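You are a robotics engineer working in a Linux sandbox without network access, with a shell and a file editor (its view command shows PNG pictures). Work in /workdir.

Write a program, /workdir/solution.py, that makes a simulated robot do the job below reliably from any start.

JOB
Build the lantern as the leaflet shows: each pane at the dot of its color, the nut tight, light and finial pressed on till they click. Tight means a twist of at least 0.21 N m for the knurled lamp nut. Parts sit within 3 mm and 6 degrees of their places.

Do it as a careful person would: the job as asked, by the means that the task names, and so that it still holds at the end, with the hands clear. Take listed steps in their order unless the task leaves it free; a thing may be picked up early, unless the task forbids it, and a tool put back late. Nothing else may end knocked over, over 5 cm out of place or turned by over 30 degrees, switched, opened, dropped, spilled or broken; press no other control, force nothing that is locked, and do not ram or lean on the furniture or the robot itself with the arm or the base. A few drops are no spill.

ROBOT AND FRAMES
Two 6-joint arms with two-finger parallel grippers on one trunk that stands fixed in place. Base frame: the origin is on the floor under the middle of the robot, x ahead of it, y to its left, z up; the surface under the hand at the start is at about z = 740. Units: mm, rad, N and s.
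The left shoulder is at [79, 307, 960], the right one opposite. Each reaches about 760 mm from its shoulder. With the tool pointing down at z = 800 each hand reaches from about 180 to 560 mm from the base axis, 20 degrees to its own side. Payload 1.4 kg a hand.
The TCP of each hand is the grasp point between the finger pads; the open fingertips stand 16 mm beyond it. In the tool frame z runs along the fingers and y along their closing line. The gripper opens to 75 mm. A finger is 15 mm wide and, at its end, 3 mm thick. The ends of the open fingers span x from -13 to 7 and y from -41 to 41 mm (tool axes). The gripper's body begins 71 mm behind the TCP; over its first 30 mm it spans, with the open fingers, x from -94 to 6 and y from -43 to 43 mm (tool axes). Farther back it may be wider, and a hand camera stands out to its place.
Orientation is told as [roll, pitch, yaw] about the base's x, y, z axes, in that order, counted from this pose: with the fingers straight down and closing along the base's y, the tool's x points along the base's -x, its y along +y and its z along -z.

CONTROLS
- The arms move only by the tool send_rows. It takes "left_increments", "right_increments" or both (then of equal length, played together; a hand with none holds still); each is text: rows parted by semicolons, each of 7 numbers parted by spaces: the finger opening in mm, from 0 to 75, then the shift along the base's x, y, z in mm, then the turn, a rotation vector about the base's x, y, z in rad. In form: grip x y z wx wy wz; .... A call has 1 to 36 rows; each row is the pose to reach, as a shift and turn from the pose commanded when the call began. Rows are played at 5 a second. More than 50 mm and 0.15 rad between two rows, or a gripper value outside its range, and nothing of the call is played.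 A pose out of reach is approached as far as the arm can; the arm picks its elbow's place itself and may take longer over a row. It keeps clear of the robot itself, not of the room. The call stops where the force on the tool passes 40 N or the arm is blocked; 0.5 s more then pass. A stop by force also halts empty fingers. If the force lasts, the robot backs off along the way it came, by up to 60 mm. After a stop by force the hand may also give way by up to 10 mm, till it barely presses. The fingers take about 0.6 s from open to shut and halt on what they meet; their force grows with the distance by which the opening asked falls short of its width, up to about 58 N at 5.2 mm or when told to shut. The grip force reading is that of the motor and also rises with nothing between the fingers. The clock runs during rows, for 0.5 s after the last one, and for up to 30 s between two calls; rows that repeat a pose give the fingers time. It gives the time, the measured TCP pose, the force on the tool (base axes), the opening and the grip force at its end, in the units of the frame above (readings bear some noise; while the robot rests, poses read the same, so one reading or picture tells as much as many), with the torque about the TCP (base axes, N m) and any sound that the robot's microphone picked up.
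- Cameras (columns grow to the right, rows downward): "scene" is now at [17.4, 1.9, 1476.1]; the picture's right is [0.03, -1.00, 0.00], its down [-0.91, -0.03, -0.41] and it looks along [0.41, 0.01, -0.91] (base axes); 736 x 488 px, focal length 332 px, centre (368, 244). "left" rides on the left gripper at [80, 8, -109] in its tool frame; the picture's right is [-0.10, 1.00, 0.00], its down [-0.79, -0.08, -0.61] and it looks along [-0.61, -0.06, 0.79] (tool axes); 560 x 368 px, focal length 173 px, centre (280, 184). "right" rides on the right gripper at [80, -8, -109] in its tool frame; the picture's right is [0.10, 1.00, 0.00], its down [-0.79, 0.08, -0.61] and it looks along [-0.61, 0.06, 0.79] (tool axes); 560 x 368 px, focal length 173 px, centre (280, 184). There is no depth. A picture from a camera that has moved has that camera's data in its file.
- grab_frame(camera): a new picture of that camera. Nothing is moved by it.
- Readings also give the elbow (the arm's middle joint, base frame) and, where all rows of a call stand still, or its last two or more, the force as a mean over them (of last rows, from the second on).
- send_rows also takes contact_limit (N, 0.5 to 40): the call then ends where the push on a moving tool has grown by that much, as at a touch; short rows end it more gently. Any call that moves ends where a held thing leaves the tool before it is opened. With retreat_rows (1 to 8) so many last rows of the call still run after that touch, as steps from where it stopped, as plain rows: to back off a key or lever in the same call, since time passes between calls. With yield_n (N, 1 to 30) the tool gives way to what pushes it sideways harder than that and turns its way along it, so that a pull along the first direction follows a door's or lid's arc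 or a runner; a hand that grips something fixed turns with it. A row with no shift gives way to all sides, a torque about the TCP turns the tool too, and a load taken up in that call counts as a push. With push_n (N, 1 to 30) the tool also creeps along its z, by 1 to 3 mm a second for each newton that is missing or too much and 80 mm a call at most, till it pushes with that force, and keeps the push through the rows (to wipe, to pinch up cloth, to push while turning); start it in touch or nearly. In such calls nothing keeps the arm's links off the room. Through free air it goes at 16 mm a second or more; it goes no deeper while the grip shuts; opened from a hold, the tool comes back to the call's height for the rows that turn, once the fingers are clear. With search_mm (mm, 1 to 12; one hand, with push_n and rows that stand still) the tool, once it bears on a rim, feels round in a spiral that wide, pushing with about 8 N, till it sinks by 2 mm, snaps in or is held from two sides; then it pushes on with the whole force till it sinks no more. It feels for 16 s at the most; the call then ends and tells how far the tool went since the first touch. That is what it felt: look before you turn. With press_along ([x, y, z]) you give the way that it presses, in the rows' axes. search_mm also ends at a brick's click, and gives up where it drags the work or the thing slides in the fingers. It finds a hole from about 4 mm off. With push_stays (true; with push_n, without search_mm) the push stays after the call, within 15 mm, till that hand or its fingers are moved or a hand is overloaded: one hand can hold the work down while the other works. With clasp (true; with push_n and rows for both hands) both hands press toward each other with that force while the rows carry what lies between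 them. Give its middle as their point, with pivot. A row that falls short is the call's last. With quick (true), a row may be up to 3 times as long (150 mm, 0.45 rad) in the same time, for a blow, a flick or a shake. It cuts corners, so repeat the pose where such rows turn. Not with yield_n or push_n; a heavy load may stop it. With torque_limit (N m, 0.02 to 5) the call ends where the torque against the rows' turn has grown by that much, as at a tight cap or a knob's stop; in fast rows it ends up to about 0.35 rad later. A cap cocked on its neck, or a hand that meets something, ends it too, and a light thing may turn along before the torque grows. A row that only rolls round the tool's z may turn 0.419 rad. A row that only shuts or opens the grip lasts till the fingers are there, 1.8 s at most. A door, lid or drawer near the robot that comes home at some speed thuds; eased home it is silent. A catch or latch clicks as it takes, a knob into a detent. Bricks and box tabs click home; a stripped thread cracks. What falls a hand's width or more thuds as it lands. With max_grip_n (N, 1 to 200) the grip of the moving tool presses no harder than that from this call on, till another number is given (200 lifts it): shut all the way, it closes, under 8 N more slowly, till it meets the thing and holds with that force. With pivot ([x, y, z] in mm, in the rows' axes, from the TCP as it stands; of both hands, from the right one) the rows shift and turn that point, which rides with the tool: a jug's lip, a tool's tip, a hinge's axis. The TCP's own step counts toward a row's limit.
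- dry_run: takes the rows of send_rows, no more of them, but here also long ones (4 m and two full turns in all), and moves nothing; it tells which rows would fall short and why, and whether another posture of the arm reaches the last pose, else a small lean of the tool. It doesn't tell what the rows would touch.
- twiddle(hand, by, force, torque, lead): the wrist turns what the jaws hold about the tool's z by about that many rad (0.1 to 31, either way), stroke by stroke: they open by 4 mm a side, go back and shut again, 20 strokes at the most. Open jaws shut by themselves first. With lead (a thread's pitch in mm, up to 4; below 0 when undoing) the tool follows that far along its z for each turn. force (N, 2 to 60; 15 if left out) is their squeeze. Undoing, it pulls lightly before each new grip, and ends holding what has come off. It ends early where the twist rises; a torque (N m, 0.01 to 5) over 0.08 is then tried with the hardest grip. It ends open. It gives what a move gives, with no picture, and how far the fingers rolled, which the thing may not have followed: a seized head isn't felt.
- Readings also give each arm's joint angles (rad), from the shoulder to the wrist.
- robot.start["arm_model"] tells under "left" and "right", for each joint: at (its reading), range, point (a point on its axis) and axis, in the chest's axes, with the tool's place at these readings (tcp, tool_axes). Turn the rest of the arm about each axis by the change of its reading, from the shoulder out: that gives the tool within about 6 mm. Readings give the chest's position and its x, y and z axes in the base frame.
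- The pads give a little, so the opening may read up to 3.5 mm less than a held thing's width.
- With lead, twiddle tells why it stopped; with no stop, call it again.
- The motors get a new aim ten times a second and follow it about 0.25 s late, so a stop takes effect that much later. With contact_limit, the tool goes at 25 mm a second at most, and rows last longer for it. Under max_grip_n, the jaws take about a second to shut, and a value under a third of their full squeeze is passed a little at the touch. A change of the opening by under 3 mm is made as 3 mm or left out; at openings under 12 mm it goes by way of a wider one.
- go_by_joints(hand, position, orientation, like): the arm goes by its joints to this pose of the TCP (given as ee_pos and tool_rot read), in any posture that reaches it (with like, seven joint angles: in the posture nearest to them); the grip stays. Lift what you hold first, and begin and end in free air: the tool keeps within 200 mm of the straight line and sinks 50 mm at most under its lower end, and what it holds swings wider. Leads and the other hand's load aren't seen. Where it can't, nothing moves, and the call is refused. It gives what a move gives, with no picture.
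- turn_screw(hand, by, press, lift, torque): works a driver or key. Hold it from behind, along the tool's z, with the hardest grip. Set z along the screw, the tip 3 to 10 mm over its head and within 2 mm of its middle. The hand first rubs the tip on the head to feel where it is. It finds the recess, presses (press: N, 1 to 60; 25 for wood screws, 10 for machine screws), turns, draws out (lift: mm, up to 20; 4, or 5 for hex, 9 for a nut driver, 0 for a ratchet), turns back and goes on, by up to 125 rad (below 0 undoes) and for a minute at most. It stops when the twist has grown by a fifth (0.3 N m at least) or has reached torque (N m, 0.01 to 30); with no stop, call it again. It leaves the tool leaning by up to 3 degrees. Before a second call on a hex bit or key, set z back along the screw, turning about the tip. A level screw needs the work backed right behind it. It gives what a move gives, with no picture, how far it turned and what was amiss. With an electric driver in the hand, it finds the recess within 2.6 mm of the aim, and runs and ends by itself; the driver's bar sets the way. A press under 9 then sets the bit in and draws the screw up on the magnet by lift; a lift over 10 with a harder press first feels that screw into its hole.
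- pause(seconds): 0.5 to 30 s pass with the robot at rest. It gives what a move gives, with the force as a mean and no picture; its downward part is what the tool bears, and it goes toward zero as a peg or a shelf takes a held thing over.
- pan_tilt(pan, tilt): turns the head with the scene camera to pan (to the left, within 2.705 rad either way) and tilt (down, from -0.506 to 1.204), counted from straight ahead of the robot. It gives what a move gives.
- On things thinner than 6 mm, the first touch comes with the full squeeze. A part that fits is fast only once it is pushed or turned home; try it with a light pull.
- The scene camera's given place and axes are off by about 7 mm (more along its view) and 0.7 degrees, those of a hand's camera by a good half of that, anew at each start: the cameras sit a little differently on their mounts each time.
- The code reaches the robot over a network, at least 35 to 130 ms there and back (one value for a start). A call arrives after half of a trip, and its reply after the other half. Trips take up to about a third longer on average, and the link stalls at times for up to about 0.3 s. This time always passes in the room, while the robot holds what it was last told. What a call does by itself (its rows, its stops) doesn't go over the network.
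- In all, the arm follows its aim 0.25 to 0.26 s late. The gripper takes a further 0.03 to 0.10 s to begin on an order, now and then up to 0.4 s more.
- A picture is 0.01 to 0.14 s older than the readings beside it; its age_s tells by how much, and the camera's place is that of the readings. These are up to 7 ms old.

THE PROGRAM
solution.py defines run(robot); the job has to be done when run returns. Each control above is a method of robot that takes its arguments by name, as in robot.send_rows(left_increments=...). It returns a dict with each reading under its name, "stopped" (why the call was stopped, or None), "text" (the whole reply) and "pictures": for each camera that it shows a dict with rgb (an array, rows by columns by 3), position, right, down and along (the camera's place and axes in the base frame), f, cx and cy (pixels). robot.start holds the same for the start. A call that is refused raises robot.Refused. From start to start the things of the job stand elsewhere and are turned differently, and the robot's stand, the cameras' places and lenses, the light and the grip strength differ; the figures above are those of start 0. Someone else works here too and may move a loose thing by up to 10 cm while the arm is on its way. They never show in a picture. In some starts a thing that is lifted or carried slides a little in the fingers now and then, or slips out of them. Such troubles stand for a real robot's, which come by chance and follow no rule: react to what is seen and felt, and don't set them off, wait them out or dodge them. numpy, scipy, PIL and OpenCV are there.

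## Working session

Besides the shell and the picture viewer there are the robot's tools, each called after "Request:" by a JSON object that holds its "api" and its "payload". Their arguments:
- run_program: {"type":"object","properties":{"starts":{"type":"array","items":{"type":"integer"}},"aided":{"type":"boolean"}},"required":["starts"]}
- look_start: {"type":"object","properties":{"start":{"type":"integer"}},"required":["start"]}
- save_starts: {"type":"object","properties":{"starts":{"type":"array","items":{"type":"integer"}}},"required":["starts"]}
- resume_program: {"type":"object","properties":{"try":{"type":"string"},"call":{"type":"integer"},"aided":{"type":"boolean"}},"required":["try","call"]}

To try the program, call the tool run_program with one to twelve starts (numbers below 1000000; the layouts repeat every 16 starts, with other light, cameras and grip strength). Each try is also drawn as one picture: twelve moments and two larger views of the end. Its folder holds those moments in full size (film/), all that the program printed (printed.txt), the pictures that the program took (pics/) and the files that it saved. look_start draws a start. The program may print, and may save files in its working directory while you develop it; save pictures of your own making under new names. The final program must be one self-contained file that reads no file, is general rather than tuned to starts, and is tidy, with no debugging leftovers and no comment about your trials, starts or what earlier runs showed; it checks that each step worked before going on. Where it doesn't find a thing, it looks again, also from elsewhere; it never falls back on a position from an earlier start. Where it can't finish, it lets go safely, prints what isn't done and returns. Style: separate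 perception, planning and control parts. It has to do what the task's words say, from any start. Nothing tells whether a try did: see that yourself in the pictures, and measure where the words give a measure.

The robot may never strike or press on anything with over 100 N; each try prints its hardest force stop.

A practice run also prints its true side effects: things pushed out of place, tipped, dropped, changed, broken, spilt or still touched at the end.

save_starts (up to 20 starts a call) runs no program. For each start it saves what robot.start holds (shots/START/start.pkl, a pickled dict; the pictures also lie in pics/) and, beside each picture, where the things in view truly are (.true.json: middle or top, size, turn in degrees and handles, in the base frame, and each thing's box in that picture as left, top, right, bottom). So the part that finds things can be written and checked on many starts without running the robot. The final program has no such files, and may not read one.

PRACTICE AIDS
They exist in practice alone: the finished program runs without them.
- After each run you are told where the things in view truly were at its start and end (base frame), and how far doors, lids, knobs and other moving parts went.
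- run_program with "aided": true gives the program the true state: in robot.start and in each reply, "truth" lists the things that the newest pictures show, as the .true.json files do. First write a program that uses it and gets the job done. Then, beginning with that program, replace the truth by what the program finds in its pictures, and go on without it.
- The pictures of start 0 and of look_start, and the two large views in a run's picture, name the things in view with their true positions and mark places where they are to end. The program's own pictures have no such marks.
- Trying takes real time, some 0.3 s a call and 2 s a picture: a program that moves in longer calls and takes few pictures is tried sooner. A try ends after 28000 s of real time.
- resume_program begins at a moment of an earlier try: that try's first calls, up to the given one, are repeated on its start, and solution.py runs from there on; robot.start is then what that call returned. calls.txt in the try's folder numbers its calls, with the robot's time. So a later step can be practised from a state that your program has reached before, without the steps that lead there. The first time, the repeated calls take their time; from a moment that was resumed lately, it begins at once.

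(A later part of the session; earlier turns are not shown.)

```bash
cd /workdir; cat dev/p5_see.py dev/p5b_find.py
```

```text
# =============================================================================
# Perception, part 2: where things stand, and how a part lies in the hand.
# =============================================================================

def motions_about(pose, radius, spacing, turns=((0, 0, 0),), axes=(0, 1)):
    """Rigid motions that turn about the pose's origin and shift over a grid along two of its axes."""
    line = np.arange(-round(radius / spacing), round(radius / spacing) + 1) * spacing
    shifts = np.zeros((len(line) ** 2, 4, 4))
    shifts[:, list(axes), 3] = list(itertools.product(line, line))
    return pose @ np.concatenate([frame(turn=turn) + shifts for turn in turns]) @ inverse(pose)


def turns_up_to(angle, step, axis=UP):
    return np.linspace(-angle, angle, 2 * math.ceil(angle / step) + 1)[:, None] * axis


def best_motion(outlines, motions, doubt=0.06):
    """Of many rigid motions, the one after which the outlines show best; small ones are favoured."""
    points = np.vstack([outline.points for outline in outlines])
    if not len(points):
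        return np.eye(4)
    scores = sum(outline.scores(inverse(outline.view.pose) @ motions) for outline in outlines) / (len(points) + 10)
    corners = np.c_[[points.min(axis=0), points.max(axis=0)], [1, 1]].T
    sizes = np.linalg.norm(motions @ corners - corners, axis=1).mean(axis=1)
    return motions[np.argmax(scores - doubt * sizes / max(sizes.max(), 1e-6))]


def moved(group, things, motion):
    """Copies of the group after the motion, and the things with these copies in their place."""
    copies = [Thing(thing.kind, motion @ thing.pose, thing.shape) for thing in group]
    return copies, copies + [thing for thing in things if thing not in group]


def locate(views, group, things, radius=6.0, turn=0.0, spread=(4, 4, 0.7, 0.003, 0.003, 0.1)):
    """Look for things that stand together near where they are believed; gives their motion and the fit."""
    anchor = upright(group[0].middle)
    spacing = max(0.8, min(length(group[0].middle - view.pose[:3, 3]) / view.focal for view in views))
    guess = best_motion([Outline(view, group, things) for view in views],
                        motions_about(anchor, radius, spacing, turns_up_to(turn, 2 * spacing / group[0].shape.radius)))
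    group, things = moved(group, things, guess)
    anchor = guess @ anchor

    def motion(step):
        return nudged(anchor, step) @ inverse(anchor)

    fit = fit_edges([Outline(view, group, things) for view in views],
                    lambda step: [inverse(view.pose) @ motion(step) for view in views], spread)
    return motion(fit.values) @ guess, fit


def register(outline, anchor, slide=6.0, sweep=1.5 * DEG):
    """The step that puts a camera right by the outline of known things, and how well they then show.

    Either the camera is a little off its reckoned pose, or the things have slid about anchor.
    """
    pose = outline.view.pose
    turns = np.arange(-sweep, sweep, 0.9 / outline.view.focal)
    searches = [np.eye(4)[None], pose @ np.array([frame(turn=(a, b, 0)) for a in turns for b in turns]) @ inverse(pose),
                motions_about(anchor, slide, 1.2, turns_up_to(0.5 * slide * DEG, 1.2 * DEG))]
    best = None
    for motions in searches:
        fit = fit_edges([outline], lambda step: [inverse(nudged(pose, step))], (4, 4, 3, 0.015, 0.015, 0.025),
                        difference(inverse(best_motion([outline], motions)) @ pose, pose))
        if best is None or fit.quality() > best.quality() + 0.01:
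            best = fit
    return best.values, best.quality()


def fit_mount(view, side, gap):
    """How the hand's camera sits off its drawn place, judged by the fingers in its picture."""
    drawn = Calibration.MOUNTS[side]
    outline = Outline(view, [Thing("fingers", view.pose @ inverse(drawn), Hand.outline(side, gap))])
    shifts = np.array(list(itertools.product(np.arange(-8, 8.1, 0.7), np.arange(-8, 8.1, 0.7), range(-10, 11, 2))))
    to_cameras = np.tile(inverse(view.pose), (len(shifts), 1, 1))
    to_cameras[:, :3, 3] -= shifts
    return fit_edges([outline], lambda step: [inverse(view.pose @ frame(step[:3], step[3:]))], Calibration.SPREAD[12:18],
                     np.r_[shifts[outline.scores(to_cameras).argmax()], 0, 0, 0], (2.0, 1.5, 1.2, 1.2))


def sight(view, thing, things, sweep):
    """The pose of a thing in the axes of a camera that may be turned off by sweep, and how well it shows."""
    turns = np.array(list(itertools.product(*[np.arange(-sweep, sweep, 0.5 * DEG)] * 2, (-sweep / 3, 0, sweep / 3))))
    motions = np.tile(np.eye(4), (len(turns), 1, 1))
    motions[:, :3, :3] = Rotation.from_rotvec(turns).as_matrix()
    guess = best_motion([Outline(view, [thing], things)], view.pose @ motions @ inverse(view.pose), 0.0)
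    back, pose = inverse(view.pose), guess @ thing.pose
    fit = fit_edges([Outline(view, *moved([thing], things, guess))], lambda step: [back @ nudged(pose, step) @ inverse(pose)],
                    (10, 10, 10, 0.1, 0.1, 0.1), reaches=(5.0, 4.0, 3.0, 2.0, 1.5, 1.2))
    return back @ nudged(pose, fit.values), fit.quality()


def set_right(view, landmarks, things, slide=6.0):
    """Put a view's camera right by landmarks; gives its motion and how well they show."""
    step, quality = register(Outline(view, landmarks, things), upright(landmarks[0].pose[:3, 3]), slide)
    reckoned, view.pose = view.pose, nudged(view.pose, step)
    return view.pose @ inverse(reckoned), quality


def fit_seated(views, thing, things, highest=14.0):
    """Where a part is that should sit at its believed pose but may be stuck above it, and how well it shows."""
    outlines = [Outline(view, [thing], things) for view in views]
    guess = best_motion(outlines, np.array([frame(UP * z) for z in np.arange(-1, highest, 0.5)]))
    pose = guess @ thing.pose
    group, things = moved([thing], things, guess)
    fit = fit_edges([Outline(view, group, things) for view in views],
                    lambda step: [inverse(view.pose) @ nudged(pose, step) @ inverse(pose) for view in views],
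                    (0.7, 0.7, 2.0, 0.015, 0.015, 0.03))
    return nudged(pose, fit.values), fit.quality()


Sighting = collections.namedtuple("Sighting", "in_tool tool slid part marks")


def fit_load(views, kind, in_tool, mount, landmarks, things, slide=4.0):
    """Fit a held part and the landmarks about it in the holder's view (the first) and in others.

    The part may have slid between the pads by that much. Gives its pose in the tool, the pose of
    that tool, how the landmarks have slid, and how well part and landmarks show.
    """
    held = Thing(kind, views[0].pose @ inverse(mount) @ in_tool)
    anchor = upright(landmarks[0].pose[:3, 3])
    marks = [Outline(view, landmarks, things + [held]) for view in views]
    steps = [register(outline, anchor)[0] for outline in marks]
    reckoned = [view.pose for view in views]
    for view, step in zip(views, steps):
        view.pose = nudged(view.pose, step)
    tool = views[0].pose @ inverse(mount)
    held.pose = tool @ in_tool
    large = held.shape.radius > 30
    turns = turns_up_to(slide * 1.5 * DEG * (large or slide > 8), 1.5 * DEG, np.array([0.0, 1.0, 0.0]))
    held.pose = best_motion([Outline(view, [held], things) for view in views],
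                            motions_about(tool @ frame(Hand.PINCH), slide, 0.8, turns, (0, 2)), 0.1) @ held.pose
    in_tool = inverse(tool) @ held.pose
    parts = [Outline(view, [held], things) for view in views]

    def unpack(values):
        grasp = turned_about(shifted(in_tool, values[:3]), Hand.PINCH, values[3:6])
        slid = anchor @ upright((*values[6:8], 0), values[8]) @ inverse(anchor)
        return grasp, slid, [nudged(pose, step) for pose, step in zip(reckoned, values[9:].reshape(-1, 6))]

    def to_cameras(values):
        grasp, slid, cameras = unpack(values)
        motion = cameras[0] @ inverse(held.pose @ inverse(grasp) @ mount)
        return [inverse(camera) @ motion for camera in cameras] + [inverse(camera) @ slid for camera in cameras]

    camera_spread = np.tile([1.0, 1.0, 1.0, 0.005, 0.005, 0.005], len(views))
    fit = fit_edges(parts + marks, to_cameras,
                    np.r_[2.0, 0.5, 2.0, 0.015, 0.06 if large else 0.02, 0.015, 2.0, 2.0, 0.02, camera_spread],
                    np.r_[np.zeros(9), np.ravel(steps)])
    grasp, slid, cameras = unpack(fit.values)
    note('   fit', np.array([fit.quality(k) for k in range(len(parts + marks))]), fit.counts, 'sd', np.sqrt(np.diag(fit.covariance))[:3])
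    return Sighting(grasp, cameras[0] @ inverse(mount), slid, fit.quality(slice(len(views))),
                    min(fit.quality(k) for k in range(len(views), 2 * len(views))))


# =============================================================================
# Perception, part 3: finding things anywhere on the table.
# =============================================================================

def table_grid(spacing, low=(150, -620), high=(760, 540)):
    return np.array([(x, y, TABLE) for x in np.arange(low[0], high[0], spacing)
                     for y in np.arange(low[1], high[1], spacing)])


def ramp(values, low, high):
    return np.clip((values - low) / (high - low), 0, 1)


class Colours:
    """A view's pixels by colour, told from the colour of the bare table."""

    def __init__(self, view):
        logs = np.log(cv2.GaussianBlur(view.rgb.astype(np.float32), (0, 0), 0.7) + 8)
        tints = np.dstack([logs[..., 0] - logs[..., 1], logs[..., 2] - logs[..., 1], logs[..., 1]])
        local = apply(inverse(view.pose), table_grid(12, (220, -400), (600, 400)))
        local = local[~view.blocked(local)]
        if len(local) > 20:
            samples = view.sample(tints, view.pixels(local))
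            samples = samples[samples[:, 0] <= np.percentile(samples[:, 0], 50)]
            tints -= np.median(samples, axis=0)
        self.tints = tints[..., :2]
        red, blue, bright = np.moveaxis(tints, -1, 0)
        vivid = np.hypot(red, blue)
        grey = ramp(red + 0.5 * blue, 0.04, 0.11) * ramp(-vivid, -0.3, -0.22)
        self.maps = {"warm": ramp(red - 0.6 * blue, 0.2, 0.38) * ramp(-red, -0.9, -0.7),
                     "teal": ramp(-red, 0.25, 0.55) * ramp(blue, -0.15, 0.0),
                     "pale": grey,
                     "vivid": ramp(vivid, 0.16, 0.3)}
        self.bare = (vivid < 0.07) & (bright > -1.0)
        self.table = self._table_top()

    def _table_top(self):
        _, labels, sizes, _ = cv2.connectedComponentsWithStats(
            cv2.erode(self.bare.astype(np.uint8), np.ones((7, 7), np.uint8)))
        wide = np.flatnonzero(sizes[1:, cv2.CC_STAT_AREA] > 600) + 1
        mask = np.zeros(labels.shape, np.uint8)
        if len(wide):
            cv2.fillConvexPoly(mask, cv2.convexHull(cv2.findNonZero(np.isin(labels, wide).astype(np.uint8))), 1)
        return cv2.dilate(mask, np.ones((7, 7), np.uint8)).astype(np.float32)


def silhouette(view, things, blockers=()):
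    """A mask of the pixels that these things cover."""
    mask = np.zeros(view.rgb.shape[:2], np.uint8)
    back = inverse(view.pose)
    for shape, in_camera in [(thing.shape, back @ thing.pose) for thing in things] + [b[:2] for b in blockers]:
        for hull in shape.hulls:
            local = apply(in_camera, hull)
            ahead, behind = local[local[:, 2] > 10], local[local[:, 2] <= 10][:, None]
            if len(ahead):
                cuts = ahead + (behind - ahead) * (ahead[:, 2:] - 10) / (ahead - behind)[..., 2:]
                corners = (8 * view.pixels(np.vstack([ahead, *cuts]))).astype(np.int32)
                cv2.fillConvexPoly(mask, cv2.convexHull(corners), 1, shift=3)
    return mask


def grown(mask, pixels):
    return cv2.dilate(mask, cv2.getStructuringElement(cv2.MORPH_ELLIPSE, (2 * pixels + 1,) * 2))


def explained(view, things):
    """The pixels that are off the table, or show one of these things or the robot's hands."""
    return (grown(silhouette(view, things, view.blockers), 2) > 0) | (view.colours.table == 0)


def patches(view, kind, things, points):
    """Which points lie by an unexplained patch of this kind's colour."""
    colour = (view.colours.maps[LOOKS[kind][0]] > 0.5) & ~explained(view, things)
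    patch = grown(cv2.erode(colour.astype(np.uint8), np.ones((3, 3), np.uint8)), 7).astype(np.float32)
    return (view.sample(patch, view.project(points)) > 0.5) & ~view.blocked(apply(inverse(view.pose), points))


def overlap(view, group, colour, known):
    """How well (0 to 1) the group's silhouette matches a patch of its colour, where nothing else is known."""
    mask = silhouette(view, group)
    about = grown(mask, int(np.clip(math.sqrt(mask.sum()) / 4, 3, 10))) - mask
    inside, about = (mask > 0) & ~known, (about > 0) & ~known
    return float(colour[inside].sum() / (0.8 * inside.sum() + 0.2 * mask.sum() + colour[about].sum() + 1))


def proposals(view, colour, known, group, rest, period, count):
    """The places and turns on the table at which the group would best cover a patch of its colour."""
    shape = group[0].shape
    inner = np.vstack([apply(inverse(group[0].pose) @ thing.pose, thing.shape.inner[:24 if thing is group[0] else 4])
                       for thing in group])
    probes = np.vstack([inner, shape.middle + (inner - shape.middle) * np.clip(1 + 35 / shape.radius, 1.6, 2.6)])
    spots = table_grid(np.clip(shape.radius / 4, 4, 16))
    spots = spots[view.inside(view.project(spots), 0) & (apply(inverse(view.pose), spots)[:, 2] > 30)]
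    near = grown(colour * ~known, 2 if shape.radius < 40 else 20)
    spots = spots[(view.sample(view.colours.table, view.project(spots)) > 0.5)
                  & (view.sample(near, view.project(spots + UP * apply(rest, shape.middle)[2])) > 0.5)]
    if not len(spots):
        return []
    layers = np.dstack([colour * ~known, ~known]).astype(np.float32)
    layers[[0, -1]] = layers[:, [0, -1]] = 0
    yaws = np.arange(0, max(period, 1), 30 if shape.radius < 30 else 12) * DEG
    merits, chosen = [], []
    for yaw in yaws:
        found = view.sample(layers, view.project(spots[:, None] + apply(upright((0, 0, 0), yaw) @ rest, probes)))
        inside, outside = (part.mean(axis=1) for part in np.split(found, 2, axis=1))
        merits.append(inside[:, 0] / (0.7 * inside[:, 1] + 0.3) - 0.6 * outside[:, 0] / (0.7 * outside[:, 1] + 0.3))
    merits = np.array(merits)
    while len(chosen) < count and merits.max() > 0.25:
        turn, spot = np.unravel_index(merits.argmax(), merits.shape)
        chosen.append(upright(spots[spot], yaws[turn]) @ rest)
        alike = np.abs(wrap(yaws - yaws[turn], max(period, 1) * DEG)) < (20 if shape.radius > 30 else 40) * DEG
        merits[np.ix_(alike, np.linalg.norm(spots - spots[spot], axis=1) < min(1.5 * shape.radius, 35))] = 0
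    return chosen


Find = collections.namedtuple("Find", "score pose")


def search(view, group, things, rests, count=6):
    """Where on the table the view shows the group, best first; things are those already known."""
    radius = group[0].shape.radius
    colour = view.colours.maps[LOOKS[group[0].kind][0]]
    known, finds = explained(view, things), []
    for rest, period in rests:
        for pose in proposals(view, colour, known, group, rest, period, count):
            copies, about = moved(group, things, pose @ inverse(group[0].pose))
            motion, fit = locate([view], copies, about, np.clip(radius / 4, 6, 24),
                                 (period > 0) * 16 * DEG, (4, 4, 3, 0.01, 0.01, 0.1))
            match = overlap(view, moved(copies, [], motion)[0], colour, known)
            finds.append(Find(fit.quality(prior=8) * match, levelled(motion, pose) @ pose))
    return sorted(finds, key=lambda find: -find.score)


def levelled(motion, pose):
    """The part of a motion of something at pose that keeps it on the table."""
    end = (motion @ pose)[:3, 3]
    return turned_about(frame((*(end - pose[:3, 3])[:2], 0)), end, UP * rotation_vector(motion)[2])


def find_leaflet(view):
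    """The pose at which the leaflet's border best has card inside and bare table outside."""
    def border(inset):
        foot = [(0.5 * inset, y, 0.86 * inset) for y in np.linspace(-190, 190, 10)]
        return np.array(foot + [(0.5 * up, side * (210 - inset), 0.86 * up) for side in (-1, 1) for up in (20, 50, 80)])

    spots = table_grid(8, (450, -350), (800, 350))
    card, bare = view.colours.maps["pale"], view.colours.bare.astype(np.float32)
    best = Find(-1.0, None)
    for yaw in np.arange(-40, 41, 2.5) * DEG:
        inside, outside = (view.project(spots[:, None] + apply(upright((0, 0, 0), yaw), border(k))) for k in (9, -9))
        merits = (view.sample(card, inside) * view.sample(bare, outside)).mean(axis=1)
        if merits.max() > best.score:
            best = Find(merits.max(), upright(spots[merits.argmax()], yaw))
    return best.pose


def shows(view, points, things):
    """Which points the view has a free sight of."""
    return ~view.blocked(apply(inverse(view.pose), points)) & ~hidden_by(things, points, view.pose[:3, 3])


def hue_of(views, points, things):
    """The hue (rad) of the most vivid of these points, over the views that show them."""
    tints = np.vstack([view.sample(view.colours.tints, view.project(points[shows(view, points, things)])) for view in views])
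    vivid = np.linalg.norm(tints, axis=1)
    return azimuth(tints[vivid >= np.median(vivid)].mean(axis=0)) if len(tints) else np.nan


def dot_hues(views, base, things):
    patch = at_height(regular_polygon(2.0, 6), 1.0)
    return np.array([hue_of(views, apply(base.pose, patch + heading(k * 60 * DEG) * DOT_RING), things) for k in range(6)])


def pane_hues(views, panes, things):
    sheet = np.array([(x, 0, z) for x in range(-22, 23, 4) for z in range(58, 93, 4)], float)
    return np.array([hue_of(views, apply(pane.pose, sheet), [thing for thing in things if thing is not pane])
                     for pane in panes])


def match_hues(first, second):
    """For each of the first hues its partner among the second, and by how much the next best pairing is worse."""
    misses = np.nan_to_num(wrap(first[:, None] - second) ** 2)
    orders = np.array(list(itertools.permutations(range(len(second)))))
    costs = misses[np.arange(len(first)), orders].sum(axis=1)
    return orders[costs.argmin()], np.sort(costs)[1] - costs.min()
```

```bash
cd /workdir; cat dev/p6_plan.py
```

```text
# =============================================================================
# Planning, part 1: what is where, and free paths.
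# =============================================================================

SPOTS = table_grid(20, (160, -560), (690, 500))


class World:
    """Everything the arms have to keep clear of."""

    FAR = 40.0
    BETWEEN_ARMS = 32.0
    NOBODY = np.zeros((0, 3)), np.zeros(0)

    def __init__(self, arms):
        self.arms = arms
        self.things = [Thing("stand", np.eye(4))]
        self.places = []
        self.bare = np.zeros(len(SPOTS), bool)

    def standing(self, ignore=()):
        """The things that are not in a hand."""
        held = [arm.load for arm in self.arms]
        return [thing for thing in self.things if thing not in held and thing not in ignore]

    def of_kind(self, kind):
        return [thing for thing in self.things if thing.kind == kind]

    def group(self, thing):
        """The fixture that the thing is or stands in, and all that stands in it."""
        fixture = thing.carrier or thing
        return [fixture] + [other for other in self.standing() if other.carrier is fixture]

    def is_free(self, place):
        return not any(thing.place is place for thing in self.things)

    def is_filled(self, place):
        return any(thing.place is place and thing.seated and thing.dot == place.dot for thing in self.things)

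    def other(self, arm):
        return next(candidate for candidate in self.arms if candidate is not arm)

    def clearance(self, points, ignore=()):
        return np.min([thing.shape.clearance(apply(inverse(thing.pose), points)) for thing in self.standing(ignore)], axis=0)

    def room(self, arm, angles, gap, load=None, ignore=(), others=None):
        """The least clearance of the arm at each set of joint angles.

        others are balls (centres, radii) that take the place of the other arm as it stands.
        """
        centres, radii = arm_balls(arm, angles, gap, load)
        gaps = np.minimum(centres[..., 2] - TABLE - radii, self.FAR)
        low, high = (centres - radii[:, None]).min(axis=(0, 1)), (centres + radii[:, None]).max(axis=(0, 1))
        for thing in self.standing(ignore):
            corners = apply(thing.pose, thing.shape.corners)
            if np.any(corners.min(axis=0) > high + self.FAR) or np.any(corners.max(axis=0) < low - self.FAR):
                continue
            local = apply(inverse(thing.pose), centres)
            beyond = np.maximum(thing.shape.bounds[0] - local, local - thing.shape.bounds[1])
            boxed = np.linalg.norm(np.maximum(beyond, 0), axis=-1)
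            near = boxed - radii < gaps
            if near.any():
                distance = np.maximum(thing.shape.clearance(local[near]), np.where(boxed > 0, boxed, -1e6)[near])
                gaps[near] = np.minimum(gaps[near], distance - np.broadcast_to(radii, near.shape)[near])
        room = np.minimum(gaps.min(axis=1), arm.model.linkage.body_clearance(angles) - 6)
        if others is None:
            other = self.other(arm)
            others = arm_balls(other, other.angles, other.gap, other.carried)
        points = others[0].reshape(-1, 3)
        sizes = np.broadcast_to(others[1] + self.BETWEEN_ARMS, others[0].shape[:-1]).ravel()
        near = np.all((points + sizes[:, None] > low - self.FAR) & (points - sizes[:, None] < high + self.FAR), axis=1)
        if near.any():
            room = np.minimum(room, [(cdist(pose, points[near]) - sizes[near] - radii[:, None]).min() for pose in centres])
        return room


def move_all(group, motion):
    for thing in group:
        thing.pose = motion @ thing.pose


def arm_balls(arm, angles, gap, load=None):
    """Centres (poses x balls x 3) and radii of balls that fill the arm; load is (shape, pose in the tool)."""
    tool, joints = arm.model.chain(np.atleast_2d(angles))
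    balls = Hand.balls(round(gap))
    if load:
        balls = np.vstack([balls, np.c_[apply(load[1], load[0].balls[:, :3]), load[0].balls[:, 3]]])
    hand = balls[:, :3] @ tool[:, :3, :3].transpose(0, 2, 1) + tool[:, None, :3, 3]
    links = [joints[:, 2] + share * (joints[:, 3] - joints[:, 2]) for share in (0.0, 0.25, 0.5, 0.75, 1.0)]
    return np.concatenate([hand, np.stack(links + [joints[:, 4]], axis=1)], axis=1), np.r_[balls[:, 3], [50] * 5, 45]


def column(pose, rise, spacing=15.0):
    """The pose and copies of it straight above, up to rise."""
    return np.array([shifted(pose, UP * z) for z in np.linspace(0, rise, math.ceil(rise / spacing) + 1)])


def plan_route(world, arm, goal, gap, others=None, wanted=18.0):
    """Finely sampled legs of joint angles from where the arm is to the tool pose goal, or None.

    Away from its ends the route also keeps above small things that may have been moved unseen.
    """
    rng = np.random.default_rng(0)
    root = arm.model.linkage.root
    near = [via for end in (arm.pose, goal)
            for via in (*column(end, 210, 35)[1:], *(end @ frame(-UP * back) for back in (40, 90)))]
    far = [tool_pose(root + heading(turn) * rng.uniform(180, 480) + UP * rng.uniform(0, 170),
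                     turn + rng.uniform(-1, 1), rng.uniform(0, 1.1)) for turn in arm.side * rng.uniform(-1.3, 1.1, 60)]
    nodes, margin = arm.model.joints(np.array([arm.pose, goal] + near + far))
    if margin[1] < 0:
        return None
    nodes[0], margin[:2] = arm.angles, 1.0
    tolls = np.where(np.arange(len(nodes)) < 2 + len(near), 45.0, 130.0)[margin > 0.08]
    nodes = nodes[margin > 0.08]

    def free(angles):
        centres, radii = arm_balls(arm, angles, gap, arm.carried)
        return np.c_[world.room(arm, angles, gap, arm.carried, others=others), (centres[..., 2] - radii).min(axis=1) - TABLE]

    room = free(nodes)
    if room[1, 0] < 2:
        return None
    keep = (room[:, 0] > np.minimum(wanted, room[:2, 0].min() - 1)) | (np.arange(len(nodes)) < 2)
    nodes, room, tolls = nodes[keep], room[keep], tolls[keep]
    marks = np.c_[arm.model.tool(nodes)[:, :3, 3], 200 * nodes]
    cost, legs = cdist(marks, marks) + tolls + tolls[:, None], {}
    for _ in range(400):
        distance, previous = dijkstra(cost, indices=1, return_predecessors=True)
        if not np.isfinite(distance[0]):
            break
        stops = [0]
        while stops[-1] != 1:
            stops.append(previous[stops[-1]])
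        for a, b in zip(stops, stops[1:]):
            if (a, b) not in legs:
                leg = np.linspace(nodes[a], nodes[b], math.ceil(length(marks[a] - marks[b]) / 22) + 5)
                off = cdist(arm.model.tool(leg)[:, :2, 3], marks[:2, :2])
                needed = (room[:2] - 2 + np.maximum(off - 3, 0)[..., None] * (0.2, 0.5)).min(axis=1)
                if np.any(free(leg) < np.minimum(needed, (wanted, 70))):
                    cost[a, b] = cost[b, a] = np.inf
                    break
                legs[a, b] = leg
        else:
            return [legs[pair] for pair in zip(stops, stops[1:])]
    return None


def plan_routes(world, goals, gaps):
    """Routes for one or both arms, in an order in which they could go one after the other; or None."""
    for order in itertools.permutations(goals):
        routes, others = {}, None
        for arm in order:
            routes[arm] = plan_route(world, arm, goals[arm], gaps[arm], others)
            if routes[arm] is None:
                break
            others = arm_balls(arm, routes[arm][-1][-1], gaps[arm], arm.carried)
        else:
            return routes
    return None


def distances_between(first, second):
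    """The clearance between two arms, for each pose of the one and each of the other; both are given as balls."""
    sizes = first[1][:, None] + second[1] + World.BETWEEN_ARMS
    return np.array([[(cdist(a, b) - sizes).min() for b in second[0]] for a in first[0]])


def least_delay(first, second):
    """By how many rows the second of two arms has to wait; each is given as the balls along its track."""
    gaps = distances_between(first, second)
    needed = min(15.0, gaps[-1].min(), gaps[:, 0].min())
    rows = np.arange(sum(gaps.shape))[:, None]
    for delay in range(len(gaps)):
        if gaps[np.clip(rows + (-2, -1, 0, 1), 0, len(gaps) - 1), np.clip(rows - delay, 0, gaps.shape[1] - 1)].min() >= needed:
            return delay
    return len(gaps)


# =============================================================================
# Planning, part 2: grips, moves and viewpoints.
# =============================================================================

Grip = collections.namedtuple("Grip", "pose width cost")
Move = collections.namedtuple("Move", "cost arm thing grip tool place spin aim")
Strokes = collections.namedtuple("Strokes", "arm grip low high door")
NO_MOVE = Move(np.inf, *[None] * 7)
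HOVER = 45.0


def opening(grip):
    return min(grip.width + 22, Hand.OPEN)


def grip_at(kind, yaw, tilt, shift=(0, 0, 0)):
    """The pose of the tool in the part's axes."""
    handling = HANDLING[kind]
    return tool_pose(UP * handling.height + shift, yaw, tilt) @ frame((0, 0, handling.beyond - Hand.LEVELS[0]))


@functools.lru_cache
def grips_of(kind):
    handling = HANDLING[kind]
    return [Grip(grip_at(kind, way.yaw * DEG, tilt * DEG, way.shift), way.width or handling.width,
                 way.cost + abs(tilt - handling.tilt) / 40)
            for way in WAYS.get(kind, [Way()]) for tilt in range(-120, 125, 5)]


def posture_cost(angles, margin):
    """Postures near a limit, with a twisted wrist, or far out or across are the less accurate ones."""
    cost = 4 * np.maximum(0, 0.35 - margin) + 0.15 * (angles[..., 4:] ** 2).sum(axis=-1)
    cost += np.maximum(0, angles[..., 1] - 0.6) + np.maximum(0, np.abs(angles[..., 0]) - 0.9)
    return np.where(margin > 0.08, cost, np.inf)


class Reach:
    """The ways for one arm to have a part at one pose, and to go straight up from there, in each of some grips."""

    def __init__(self, world, arm, thing, pose, rise, grips=None):
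        self.world, self.arm, self.thing, self.pose, self.rise = world, arm, thing, pose, rise
        self.grips = grips or grips_of(thing.kind)
        turns = HANDLING[thing.kind].turns
        spins = np.array([upright((0, 0, 0), k * 2 * math.pi / turns) for k in range(turns)])
        self.tools = pose @ spins @ np.array([grip.pose for grip in self.grips])[:, None]
        angles, margin = arm.model.joints(np.stack([self.tools, frame(UP * rise) @ self.tools]))
        self.costs = posture_cost(angles[0], margin.min(axis=0)) + 20 * np.abs(self.tools[..., 2, 1])
        self.bounds = self.costs.min(axis=1)
        self.known = {}

    def best(self, index):
        """Cost and tool pose of the best way that is free in this grip."""
        if index not in self.known:
            self.known[index] = np.inf, None
            for turn in np.argsort(self.costs[index]):
                cost, tool = self.costs[index, turn], self.tools[index, turn]
                if cost >= min(self.known[index][0], 12):
                    break
                path = self.arm.model.joints(column(shifted(tool, UP * 4), self.rise - 4))[0]
                room = np.min([self.world.room(self.arm, path, gap, ignore=[self.thing], others=World.NOBODY)
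                               for gap in (self.grips[index].width, opening(self.grips[index]))], axis=0)
                cost += 0.1 * max(0, 14 - room[1:].min()) + 0.3 * max(0, 4 - room[0]) + 3 * self.hidden(tool)
                if room[0] > 2.5 and room[1:].min() > 3.5 and cost < self.known[index][0]:
                    self.known[index] = cost, tool
        return self.known[index]

    def hidden(self, tool):
        """The share of the part that things apart from its own fixture would hide from the hand's camera."""
        points, eye = apply(self.pose, self.thing.shape.inner), apply(tool, self.arm.model.mount()[:3, 3])
        others = [thing for thing in self.world.standing([self.thing]) if not thing.place and thing.kind not in RACKS]
        return np.mean([hidden_by(others, points, eye + UP * height) for height in (9, HOVER)])


def lift_for(thing):
    return max(HOVER, thing.place.entry + 20 if thing.place else 0)


def picks_of(world, thing, pose=None, rise=None):
    return [Reach(world, arm, thing, thing.pose if pose is None else pose, rise or lift_for(thing)) for arm in world.arms]


def cheapest_move(world, picks, place, limit=np.inf):
    """The best way, if it costs less than limit, to take a part as in one of the picks and bring it to the place."""
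    puts = {arm: Reach(world, arm, picks[0].thing, place.pose, place.entry + 25) for arm in world.arms}
    costs = np.array([grip.cost for grip in picks[0].grips])
    bounds = np.array([costs + pick.bounds + puts[pick.arm].bounds for pick in picks])
    best = NO_MOVE._replace(cost=limit)
    for which, index in zip(*np.unravel_index(np.argsort(bounds, axis=None), bounds.shape)):
        if bounds[which, index] >= best.cost:
            break
        pick = picks[which]
        grip, (cost, tool) = pick.grips[index], puts[pick.arm].best(index)
        cost += grip.cost
        if cost + pick.bounds[index] < best.cost and cost + pick.best(index)[0] < best.cost:
            best = Move(cost + pick.best(index)[0], pick.arm, pick.thing, grip, pick.best(index)[1],
                        place, inverse(place.pose) @ tool @ inverse(grip.pose), place)
    return best if best.arm else NO_MOVE


def table_places(world, thing, near, count=4):
    """Places on bare table for the part, in the ways it can rest there."""
    size = thing.shape.radius
    about = cdist(SPOTS, SPOTS) < size + 35
    free = (about & world.bare).sum(axis=1) >= 0.85 * about.sum(axis=1).max()
    free &= world.clearance(SPOTS + UP * 5, [thing]) > size + 45
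    costs, places = np.where(free, np.linalg.norm((SPOTS - near)[:, :2], axis=1), np.inf), []
    rest, period = LOOKS[thing.kind][1][0]
    while len(places) < count * max(1, period // 45) and np.isfinite(costs.min()):
        spot = SPOTS[costs.argmin()]
        costs[np.linalg.norm(SPOTS - spot, axis=1) < 90] = np.inf
        for yaw in np.arange(max(1, period // 45)) * 45 * DEG:
            pose = upright((0, 0, 0), yaw) @ rest
            places.append(Place(thing.kind, shifted(pose, spot - apply(pose, thing.shape.middle) * (1, 1, 0))))
    return places


def plan_move(world, things, places, spare):
    """The next move toward filling the places, the hardest one first.

    Where no arm can both take a part and set it in, it first goes to one of the spare places or onto the table.
    """
    picks = {thing: picks_of(world, thing) for thing in things}
    options = []
    for place in places:
        fitting = [pick for thing in things if thing.dot == place.dot for pick in picks[thing]]
        options.append((cheapest_move(world, fitting, place), place, fitting))
    best, place, fitting = max(options, key=lambda option: option[0].cost)
    for thing in dict.fromkeys(pick.thing for pick in fitting):
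        for on_table in (False, True):
            if best.cost > (6.0 if on_table else 3.0):
                stages = table_places(world, thing, (thing.middle + place.pose[:3, 3]) / 2) if on_table else spare
                for stage in (stage for stage in stages if stage is not place):
                    first = cheapest_move(world, picks[thing], stage, best.cost - 1.5)
                    if first.arm:
                        onward = picks_of(world, thing, stage.pose, max(HOVER, stage.entry + 20))
                        cost = first.cost + 1.5 + cheapest_move(world, onward, place, best.cost - first.cost - 1.5).cost
                        best = first._replace(cost=cost, aim=place) if cost < best.cost else best
    return best


def plan_strokes(world, nut):
    """How the nut can be turned farthest in one go, or None."""
    headings, best = np.arange(-180, 181, 5) * DEG, (0.0, None)
    for arm, tilt in itertools.product(world.arms, range(15, 50, 5)):
        grip = grip_at("nut", 0.0, tilt * DEG, UP)
        tools = np.array([upright(nut.pose[:3, 3], a) @ grip for a in headings])
        angles, margin = arm.model.joints(tools)
        free, above = margin > 0.1, arm.model.joints(frame(UP * HOVER) @ tools)[1]
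        if free.any():
            free[free] = world.room(arm, angles[free], 48, ignore=[nut], others=World.NOBODY) > 1.5
        ends = np.flatnonzero(np.diff(np.r_[0, free, 0])).reshape(-1, 2)
        for low, high in zip(headings[ends[:, 0]], headings[ends[:, 1] - 1]):
            spare = max(0.0, high - low - 205 * DEG) / 2
            merit = high - low - 2 * spare - abs(tilt - 20) * DEG
            doors = np.where((headings >= low) & (headings <= high), above, -1)
            if merit > best[0] and doors.max() > 0.08:
                best = merit, Strokes(arm, grip, low + spare, high - spare, headings[doors.argmax()])
    return best[1]


def viewpoints(world, arm, points, ray_cost, distances, downs, others=None):
    """Tool poses from which the hand's camera has the points in view, best first.

    ray_cost rates a direction of the line of sight; downs are the depressions (degrees) to try.
    """
    target, mount = points.mean(axis=0), arm.model.mount()
    line = target - (arm.pose @ mount)[:3, 3]
    rays, tools, costs, ray_of = [unit(line)], [arm.pose], [max(length(line), min(distances)) / 100 - 0.5], [0]
    for turn, down in itertools.product(np.arange(-140, 141, 20) * DEG, np.array(downs) * DEG):
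        rays.append(heading(turn) * math.cos(down) - UP * math.sin(down))
        for aside, above in itertools.product((-0.7, -0.35, 0.0, 0.35, 0.7), (0.15, 0.45)):
            tool = tool_pose((0, 0, 0), turn + aside, 53 * DEG - down + above)
            for distance in distances:
                tools.append(shifted(tool, target - rays[-1] * distance - tool[:3, :3] @ mount[:3, 3]))
                costs.append(distance / 100 + 0.3 * abs(aside))
                ray_of.append(len(rays) - 1)
    angles, margin = arm.model.joints(np.array(tools))
    usable = np.flatnonzero((margin > 0.08) & (np.array(costs) < max(distances) / 100 + 0.25))
    rated = {ray: ray_cost(rays[ray]) for ray in {ray_of[k] for k in usable}}
    costs = np.array(costs) + 4 * np.maximum(0, 0.25 - margin) + 0.2 * np.abs(angles - arm.angles).max(axis=1)
    for k in sorted(usable, key=lambda k: costs[k] + rated[ray_of[k]]):
        if np.isfinite(rated[ray_of[k]]) and in_view(arm, tools[k], points) \
                and world.room(arm, angles[k], arm.gap, arm.carried, others=others)[0] > 20:
            yield tools[k]


def in_view(arm, tool, points):
    """Whether the points are in the hand camera's picture, and clear of its own fingers."""
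    local = apply(inverse(tool @ arm.model.mount()), points)
    return np.all(np.abs(local[:, :2]) < local[:, 2:] * (1.3, 0.85)) and not np.any(
        Hand.shape(arm.side, round(arm.gap)).hides(apply(inverse(tool), points), arm.model.mount()[:3, 3], 3.0))


def watch_spots(world, arm, tool, place):
    """Where the other hand's camera best sees what the worker's own cannot: how far off the held part's tip is."""
    entering = shifted(tool, UP * (place.entry + 4))
    held = Thing(arm.load.kind, entering @ arm.in_tool)
    things = world.standing() + [Thing("hand", entering, Hand.shape(arm.side, round(arm.gap)))]
    tip = apply(held.pose, place.tip)
    depth = unit(tip - (entering @ arm.model.mount())[:3, 3])

    def ray_cost(ray):
        points, tangents = visible_edges([held], things, tip - ray * 170)
        weights = 1 / (1 + (np.linalg.norm(points - tip, axis=1) / 30) ** 2)
        gain = weights @ (unit(np.cross(ray, tangents)) @ depth) ** 2
        return -1.2 * math.log(gain) + abs(ray[2] + 0.45) if gain > 1.5 else np.inf

    swept = arm_balls(arm, arm.model.joints(column(tool, max(place.entry + 25, HOVER), 40))[0], arm.gap + 20, arm.carried)
    points = tip + np.array(list(itertools.product((-12, 12), (-12, 12), (-35, 15))))
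    return viewpoints(world, world.other(arm), points, ray_cost, (150, 190, 240, 300), (15, 28, 40, 55), swept)


def look_spots(world, arm, point):
    """Where the hand's camera has a close and free view down on a point."""
    def ray_cost(ray):
        return np.inf if hidden_by(world.standing(), point[None], point - ray * 250)[0] else abs(ray[2] + 0.85)

    points = point + np.array(list(itertools.product((-30, 30), (-30, 30), (0,))))
    return viewpoints(world, arm, points, ray_cost, (200, 260, 330), (40, 55, 70), World.NOBODY)


def calibration_spots(arm, base):
    """Poses in quite different postures, from which the hand's camera sees the base."""
    centre = base.pose[:3, 3]
    radial = azimuth(centre - arm.model.linkage.root)
    for back, up, aside, tilt in ((60, 236, 0, 25), (40, 226, -50, 25), (40, 226, 50, 25), (0, 226, 0, 45), (130, 216, 0, 5),
                                  (100, 166, -40, 30), (90, 136, -60, 15), (90, 136, 0, 45), (90, 136, 60, 15),
                                  (100, 166, 40, 30)):
        tools = np.array([tool_pose(centre - heading(radial + aside * DEG / 2) * (back + more) + UP * up,
                                    radial + aside * DEG, tilt * DEG) for more in range(0, 140, 20)])
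        yield tools[arm.model.joints(tools)[1] > 0.08]


def rest_pose(arm):
    return tool_pose((230, 400 * arm.side, 1030), 20 * DEG * arm.side, 25 * DEG)
```

```bash
cd /workdir; cat dev/p7_control.py dev/p9_job.py
```

```text
# =============================================================================
# Control, part 1: the link to the robot, and the arms.
# =============================================================================

class Trouble(Exception):
    """A step did not go as planned."""


class Link:
    """Passes calls to the robot and keeps its latest readings."""

    MOST_ROWS = 36

    def __init__(self, robot):
        self.robot, self.readings = robot, robot.start
        self.clicks = 0

    def call(self, control, **arguments):
        try:
            self.readings = getattr(self.robot, control)(**arguments)
        except self.robot.Refused as refusal:
            raise Trouble(f"{control} was refused: {refusal}") from refusal
        self.clicks += any(line.startswith("heard") and ("snap" in line or "click" in line)
                           for line in self.readings["text"].splitlines())
        return self.readings

    def picture(self, camera):
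        return View(self.robot.grab_frame(camera=camera)["pictures"][camera])

    def play(self, tracks, **options):
        """Play each arm's rows of grip and joint angles, as steps from its present pose; tells whether a limit ended it."""
        count, widest = max(map(len, tracks.values())), 0.149 * (3 if options.get("quick") else 1)
        tracks = {arm: track[np.minimum(np.arange(count), len(track) - 1)] for arm, track in tracks.items()}
        poses = {arm: np.concatenate([[arm.read_pose], arm.model.linkage.chain(track[:, 1:])[0]])
                 for arm, track in tracks.items()}
        done = 0
        while done < count:
            steps = {arm: increments(poses[arm][done:done + self.MOST_ROWS + 1], widest) for arm in tracks}
            taken, texts = min(map(len, steps.values())), {}
            for arm, track in tracks.items():
                rows = np.c_[track[done:done + taken, 0], steps[arm][:taken]]
                texts[arm.name + "_increments"] = ";".join(" ".join(f"{value:.4f}" for value in row) for row in rows)
                arm.grip = rows[-1, 0]
            reply = self.call("send_rows", **texts, **options)
            done += taken
            for arm in tracks:
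                if arm.load and not arm.holds:
                    raise Trouble(f"the {arm.load.kind} has left the {arm.name} hand")
            if reply["stopped"] and ("torque_limit" in options or "search_mm" in options):
                return True
            if reply["stopped"] or "out of reach" in reply["text"]:
                raise Trouble(f"an arm was held up: {reply['stopped'] or 'out of reach'}")
        return False


def increments(poses, widest):
    """Steps from the first pose to the others, for as long as their turns differ by less than widest."""
    steps = [np.zeros(6)]
    for pose in poses[1:]:
        step = difference(pose, poses[0])
        if length(step[3:] - steps[-1][3:]) > math.pi:
            step[3:] -= 2 * math.pi * unit(step[3:])
        if len(steps) > 1 and length(step[3:] - steps[-1][3:]) > widest:
            break
        steps.append(step)
    return np.array(steps[1:])


class Arm:
    """One arm. Poses are true ones as far as they are known; joint angles are as the motors read them."""

    LEAD = np.array([10, 14, 14, 26, 16, 16]) * 1e-3
    STIFFNESS = np.array([400.0, 500.0, 400.0, 65.0, 50.0, 50.0])
    DRAG = 3.0
    CREEP = 3.2

    def __init__(self, link, name):
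        self.link, self.name, self.side = link, name, SIDES[name]
        self.model = Calibration(self.side, link.readings["chest position"])
        self.grip = min(self.gap, Hand.OPEN)
        self.load, self.in_tool, self.width = None, None, 0.0
        self.drift = np.eye(4)
        self.told_mount = inverse(self.read_pose) @ View(link.readings["pictures"][name]).told

    def reading(self, key):
        return self.link.readings[f"{self.name}_{key}"]

    @property
    def read_pose(self):
        return frame(self.reading("ee_pos"), Rotation.from_euler("xyz", self.reading("tool_rot")).as_matrix() @ TOOL_DOWN)

    @property
    def angles(self):
        return self.model.linkage.joints(self.read_pose)[0]

    @property
    def pose(self):
        return self.model.tool(self.angles)

    @property
    def gap(self):
        return float(self.reading("finger_gap"))

    @property
    def holds(self):
        return self.gap > self.width - min(6.0, 0.7 * self.width)

    @property
    def carried(self):
        return (self.load.shape, self.in_tool) if self.load else None

    @property
    def load_pose(self):
        """The held part's pose, put right by the drift that the latest pictures showed."""
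        return self.drift @ self.pose @ self.in_tool

    @property
    def upward_force(self):
        return float(self.link.readings.get(self.name + "_mean force", self.reading("wrist_force"))[2])

    def picture(self):
        view = self.link.picture(self.name)
        view.angles = self.model.linkage.joints(view.told @ inverse(self.told_mount))[0]
        view.tool = self.model.tool(view.angles)
        view.pose = view.tool @ self.model.mount()
        view.blockers = [(Hand.shape(self.side, round(self.gap)), inverse(self.model.mount()), 1.5)]
        return view

    def track(self, rows, grip=None):
        return np.c_[np.full(len(rows), np.clip(self.grip if grip is None else grip, 0, Hand.OPEN)), rows]

    def send(self, rows, grip=None, **options):
        return self.link.play({self: self.track(rows, grip)}, **options)

    def still(self, count):
        return np.tile(self.angles, (count, 1))

    def paced(self, path, speed):
        """Rows that follow a finely sampled path of joint angles at speed (mm/s), easing in and out."""
        poses = self.model.linkage.chain(path)[0]
        steps = np.array([difference(b, a) for a, b in zip(poses, poses[1:])])
        turns = np.maximum(np.linalg.norm(steps[:, 3:], axis=1), np.abs(np.diff(path, axis=0)).max(axis=1))
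        progress = np.r_[0, np.cumsum(np.maximum(np.linalg.norm(steps[:, :3], axis=1) * 5 / speed, turns / 0.135) + 1e-9)]
        pace = np.ones(math.ceil(progress[-1]))
        if len(pace) > 2:
            pace = np.r_[0.4, pace[1:], 0.6, 0.25]
        marks = np.cumsum(pace) / pace.sum() * progress[-1]
        return np.column_stack([np.interp(marks, progress, joint) for joint in path.T])

    def rows(self, legs, speed, land=False):
        """Rows along the legs. To land is to end from above, each joint always from the same side,
        so that its friction repeats and the next step can make up for it."""
        there = legs[-1][-1]
        way, ending = np.zeros(6), [0.0]
        if land:
            way = self.model.joints(shifted(self.model.tool(there), UP * 8))[0] - there
            way, ending = np.copysign(np.maximum(np.abs(way), self.LEAD), way + 1e-3), [1, 1, 0.6, 0.25, 0, 0, 0]
        legs = legs[:-1] + [legs[-1] + np.linspace(0, 1, len(legs[-1]))[:, None] * way]
        return np.vstack([self.paced(leg, speed) for leg in legs] + [there + np.outer(ending, way)])

    def line_to(self, target):
        path, margin = self.model.joints(straight_line(self.pose, target))
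        if margin[1:].min() < min(0.0, margin[0]):
            raise Trouble(f"the {self.name} arm cannot go straight there")
        return [path]

    def rise(self, height, grip=None, speed=90.0, **options):
        """Go straight up, as far as the arm reaches; first set the grip, if one is given."""
        path, margin = self.model.joints(column(self.pose, height, 5))
        path = np.vstack([path[:1], path[:np.argmin(np.r_[margin, -1] > min(0.02, margin[0] - 0.005))]])
        self.send(np.vstack([self.still(2 * (grip is not None)), self.rows([path], speed)]), grip, **options)

    def come_down(self, target, speed=100.0):
        self.send(self.rows(self.line_to(target), speed, land=True))

    def settle(self, target, point, tolerance, tries=6):
        """Come down again and again till a point of the tool is that near its place, seen from above."""
        for attempt in range(tries):
            self.come_down(nudged(self.pose, difference(target, self.pose) * (1.0 if attempt < 2 else 0.6)))
            miss = apply(self.pose, point) - apply(target, point)
            note('   settle', miss)
            if length(miss[:2]) < tolerance * (1 + attempt / tries) and abs(miss[2]) < 1.5:
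                break

    def _downward(self):
        """The change of the joints for each mm that the tool goes down."""
        here, below = self.model.joints(np.array([self.pose, shifted(self.pose, -UP * 10)]))[0]
        return (below - here) / 10

    def pushing(self, force):
        """Options with which the tool creeps truly downward till it pushes with that force."""
        way = self.model.linkage.chain(self.angles + self._downward())[0][:3, 3] - self.read_pose[:3, 3]
        return {"push_n": force, "press_along": unit(way).round(4).tolist()}

    def sink(self, depth, force=3.0):
        """Go down by about depth, or till something is in the way."""
        bottom = self.pose[2, 3] - depth
        while (left := self.pose[2, 3] - bottom) > 2:
            before, count = self.pose[2, 3], int(np.clip(left / self.CREEP, 1, 16))
            self.send(self.still(count), **self.pushing(force))
            if before - self.pose[2, 3] < 0.6 * count * self.CREEP:
                break

    def press(self, depth, force, step=2.0):
        """Press straight down in small steps till it clicks, or up to that depth or force; tells whether it clicked.

        The wrist is softer than the other joints, so a mere step down would also push sideways.
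        The aim is therefore skewed in step with the force.
        """
        bottom, met, clicks = self.pose[2, 3] - depth, 0.0, self.link.clicks
        for _ in range(45):
            tool, axes, points = self.model.linkage.chain(self.angles)
            levers = np.cross(axes, tool[:3, 3] - points)[:, 2]
            give, down = -levers * 1e-3 / self.STIFFNESS, self._downward()
            grown = max(self.upward_force - self.DRAG, 0.0) - met
            met += grown
            note('   press', self.pose[2, 3] - bottom, brief(self))
            if self.pose[2, 3] <= bottom or met >= force or self.link.clicks > clicks:
                break
            self.send(np.tile(self.angles + down * step + (give + down * (levers @ give)) * grown, (3, 1)))
        return self.link.clicks > clicks


# =============================================================================
# The job.
# =============================================================================

class Job:
    """Builds the lantern step by step, and gets over what goes wrong on the way."""

    PATIENCE = 6

    def __init__(self, robot):
        self.link = Link(robot)
        self.world = World([Arm(self.link, name) for name in SIDES])
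        self.mover = Mover(self.link, self.world)
        self.scout = Scout(self.link, self.world, self.mover)
        self.fitter = Fitter(self.link, self.world, self.mover)
        self.steps, self.nut_tight = [], False
        self.move = NO_MOVE

    def prepare(self):
        self.steps = leaflet_steps(self.scout.survey())
        self.world.places += [place for places in self.steps for place in places]

    def build(self):
        for places in self.steps:
            self.persist(lambda: self.fill(places))
            if places[0].kind == "nut":
                self.persist(lambda: self.tighten(places))
            print(f"done: {places[0].kind}")

    def persist(self, work):
        """Do a piece of work; after a trouble, draw back and go on from how things then stand."""
        for attempt in range(self.PATIENCE):
            try:
                if attempt:
                    self.draw_back()
                return work()
            except Trouble as trouble:
                note('TROUBLE', trouble)
                checkpoint(self, 'trouble')
                print(f"trouble: {trouble}")
        raise Trouble("too many troubles at one step")

    def draw_back(self):
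        """Lift the working hand clear, find what got lost, and put down what is still held."""
        world, arm = self.world, self.move.arm
        if arm:
            if arm.load and not arm.holds:
                arm.load.pose, arm.load.sure, arm.load = arm.load_pose, False, None
            clear = self.move.place.pose[2, 3] + self.move.place.entry + 25 - arm.load_pose[2, 3] if arm.load else 0.0
            arm.rise(max(HOVER, min(clear, 200.0)), None if arm.load else min(arm.gap + 16, Hand.OPEN))
        for thing in world.standing():
            if not thing.sure and thing.kind != "finial":
                self.scout.look_again(thing)
        if arm and arm.load:
            self.put_aside(arm)

    def put_aside(self, arm):
        """Set the held part in a rack or on the table, to take it anew."""
        world, thing = self.world, arm.load
        racks = [place for place in world.places
                 if place.kind == thing.kind and place.carrier.kind in RACKS and world.is_free(place)]
        for place in racks + table_places(world, thing, arm.pose[:3, 3]):
            tool = Reach(world, arm, thing, place.pose, place.entry + 25, [self.move.grip]).best(0)[1]
            if tool is not None:
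                self.move = self.move._replace(place=place, spin=inverse(place.pose) @ tool @ inverse(self.move.grip.pose))
                return self.fitter.put(self.move)
        raise Trouble(f"there is no room to put the {thing.kind} down")

    def fill(self, places):
        world = self.world
        for _ in range(4 * len(places)):
            wanted = [place for place in places if not world.is_filled(place)]
            if not wanted:
                return
            things = [thing for thing in world.of_kind(places[0].kind)
                      if not (thing.place in places and world.is_filled(thing.place))]
            astray = [thing for thing in things if thing.place in places]
            if self.move.aim in wanted and self.move.thing.place is self.move.place is not self.move.aim:
                things, wanted = [self.move.thing], [self.move.aim]
            elif astray:
                things = astray[:1]
            wanted = [place for place in wanted if any(thing.dot == place.dot and (thing.place is place or world.is_free(place))
                                                       for thing in things)]
            for thing in things:
                if not thing.sure:
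                    self.scout.look_again(thing)
            spare = [place for place in world.places if place.kind == places[0].kind and world.is_free(place)]
            move = plan_move(world, things, wanted, spare) if wanted else NO_MOVE
            if move is NO_MOVE:
                raise Trouble(f"no hand can bring a {places[0].kind} to its place")
            note('MOVE', move.thing.kind, move.arm.name, move.cost, 'tilt', lean_of(move.grip.pose @ frame(turn=(math.pi, 0, 0))) / DEG,
                 'from', move.thing.pose[:3, 3], 'to', move.place.pose[:3, 3], 'stage' * (move.place is not move.aim), 'clock', self.link.readings.get('clock'))
            checkpoint(self)
            self.move = move
            self.fitter.pick(move)
            self.fitter.put(move)
        raise Trouble(f"the {places[0].kind} does not get to its place")

    def tighten(self, places):
        self.fill(places)
        checkpoint(self)
        screwer = Screwer(self.world, self.mover, self.world.of_kind("nut")[0])
        self.move = NO_MOVE._replace(arm=screwer.arm)
        screwer.screw_home()
        self.nut_tight = True

    def finish(self):
        """Let go of whatever is held, take the hands away, and say what is not done."""
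        for ending in (self.let_go, self.mover.rest):
            try:
                ending()
            except Trouble as trouble:
                print(f"trouble: {trouble}")
        undone = [place.kind for places in self.steps for place in places if not self.world.is_filled(place)]
        undone += ["tightening the nut"] * (not self.nut_tight) if self.steps else ["everything"]
        print("not done: " + ", ".join(undone) if undone else "the lantern is built")

    def let_go(self):
        for arm in self.world.arms:
            if arm.load:
                arm.sink(arm.load_pose[2, 3] - TABLE)
                arm.load = None
                arm.rise(2 * HOVER, arm.gap + 16)


def run(robot):
    job = Job(robot)
    try:
        job.prepare()
        job.build()
    except Trouble as trouble:
        print(f"stopped: {trouble}")
    job.finish()
```

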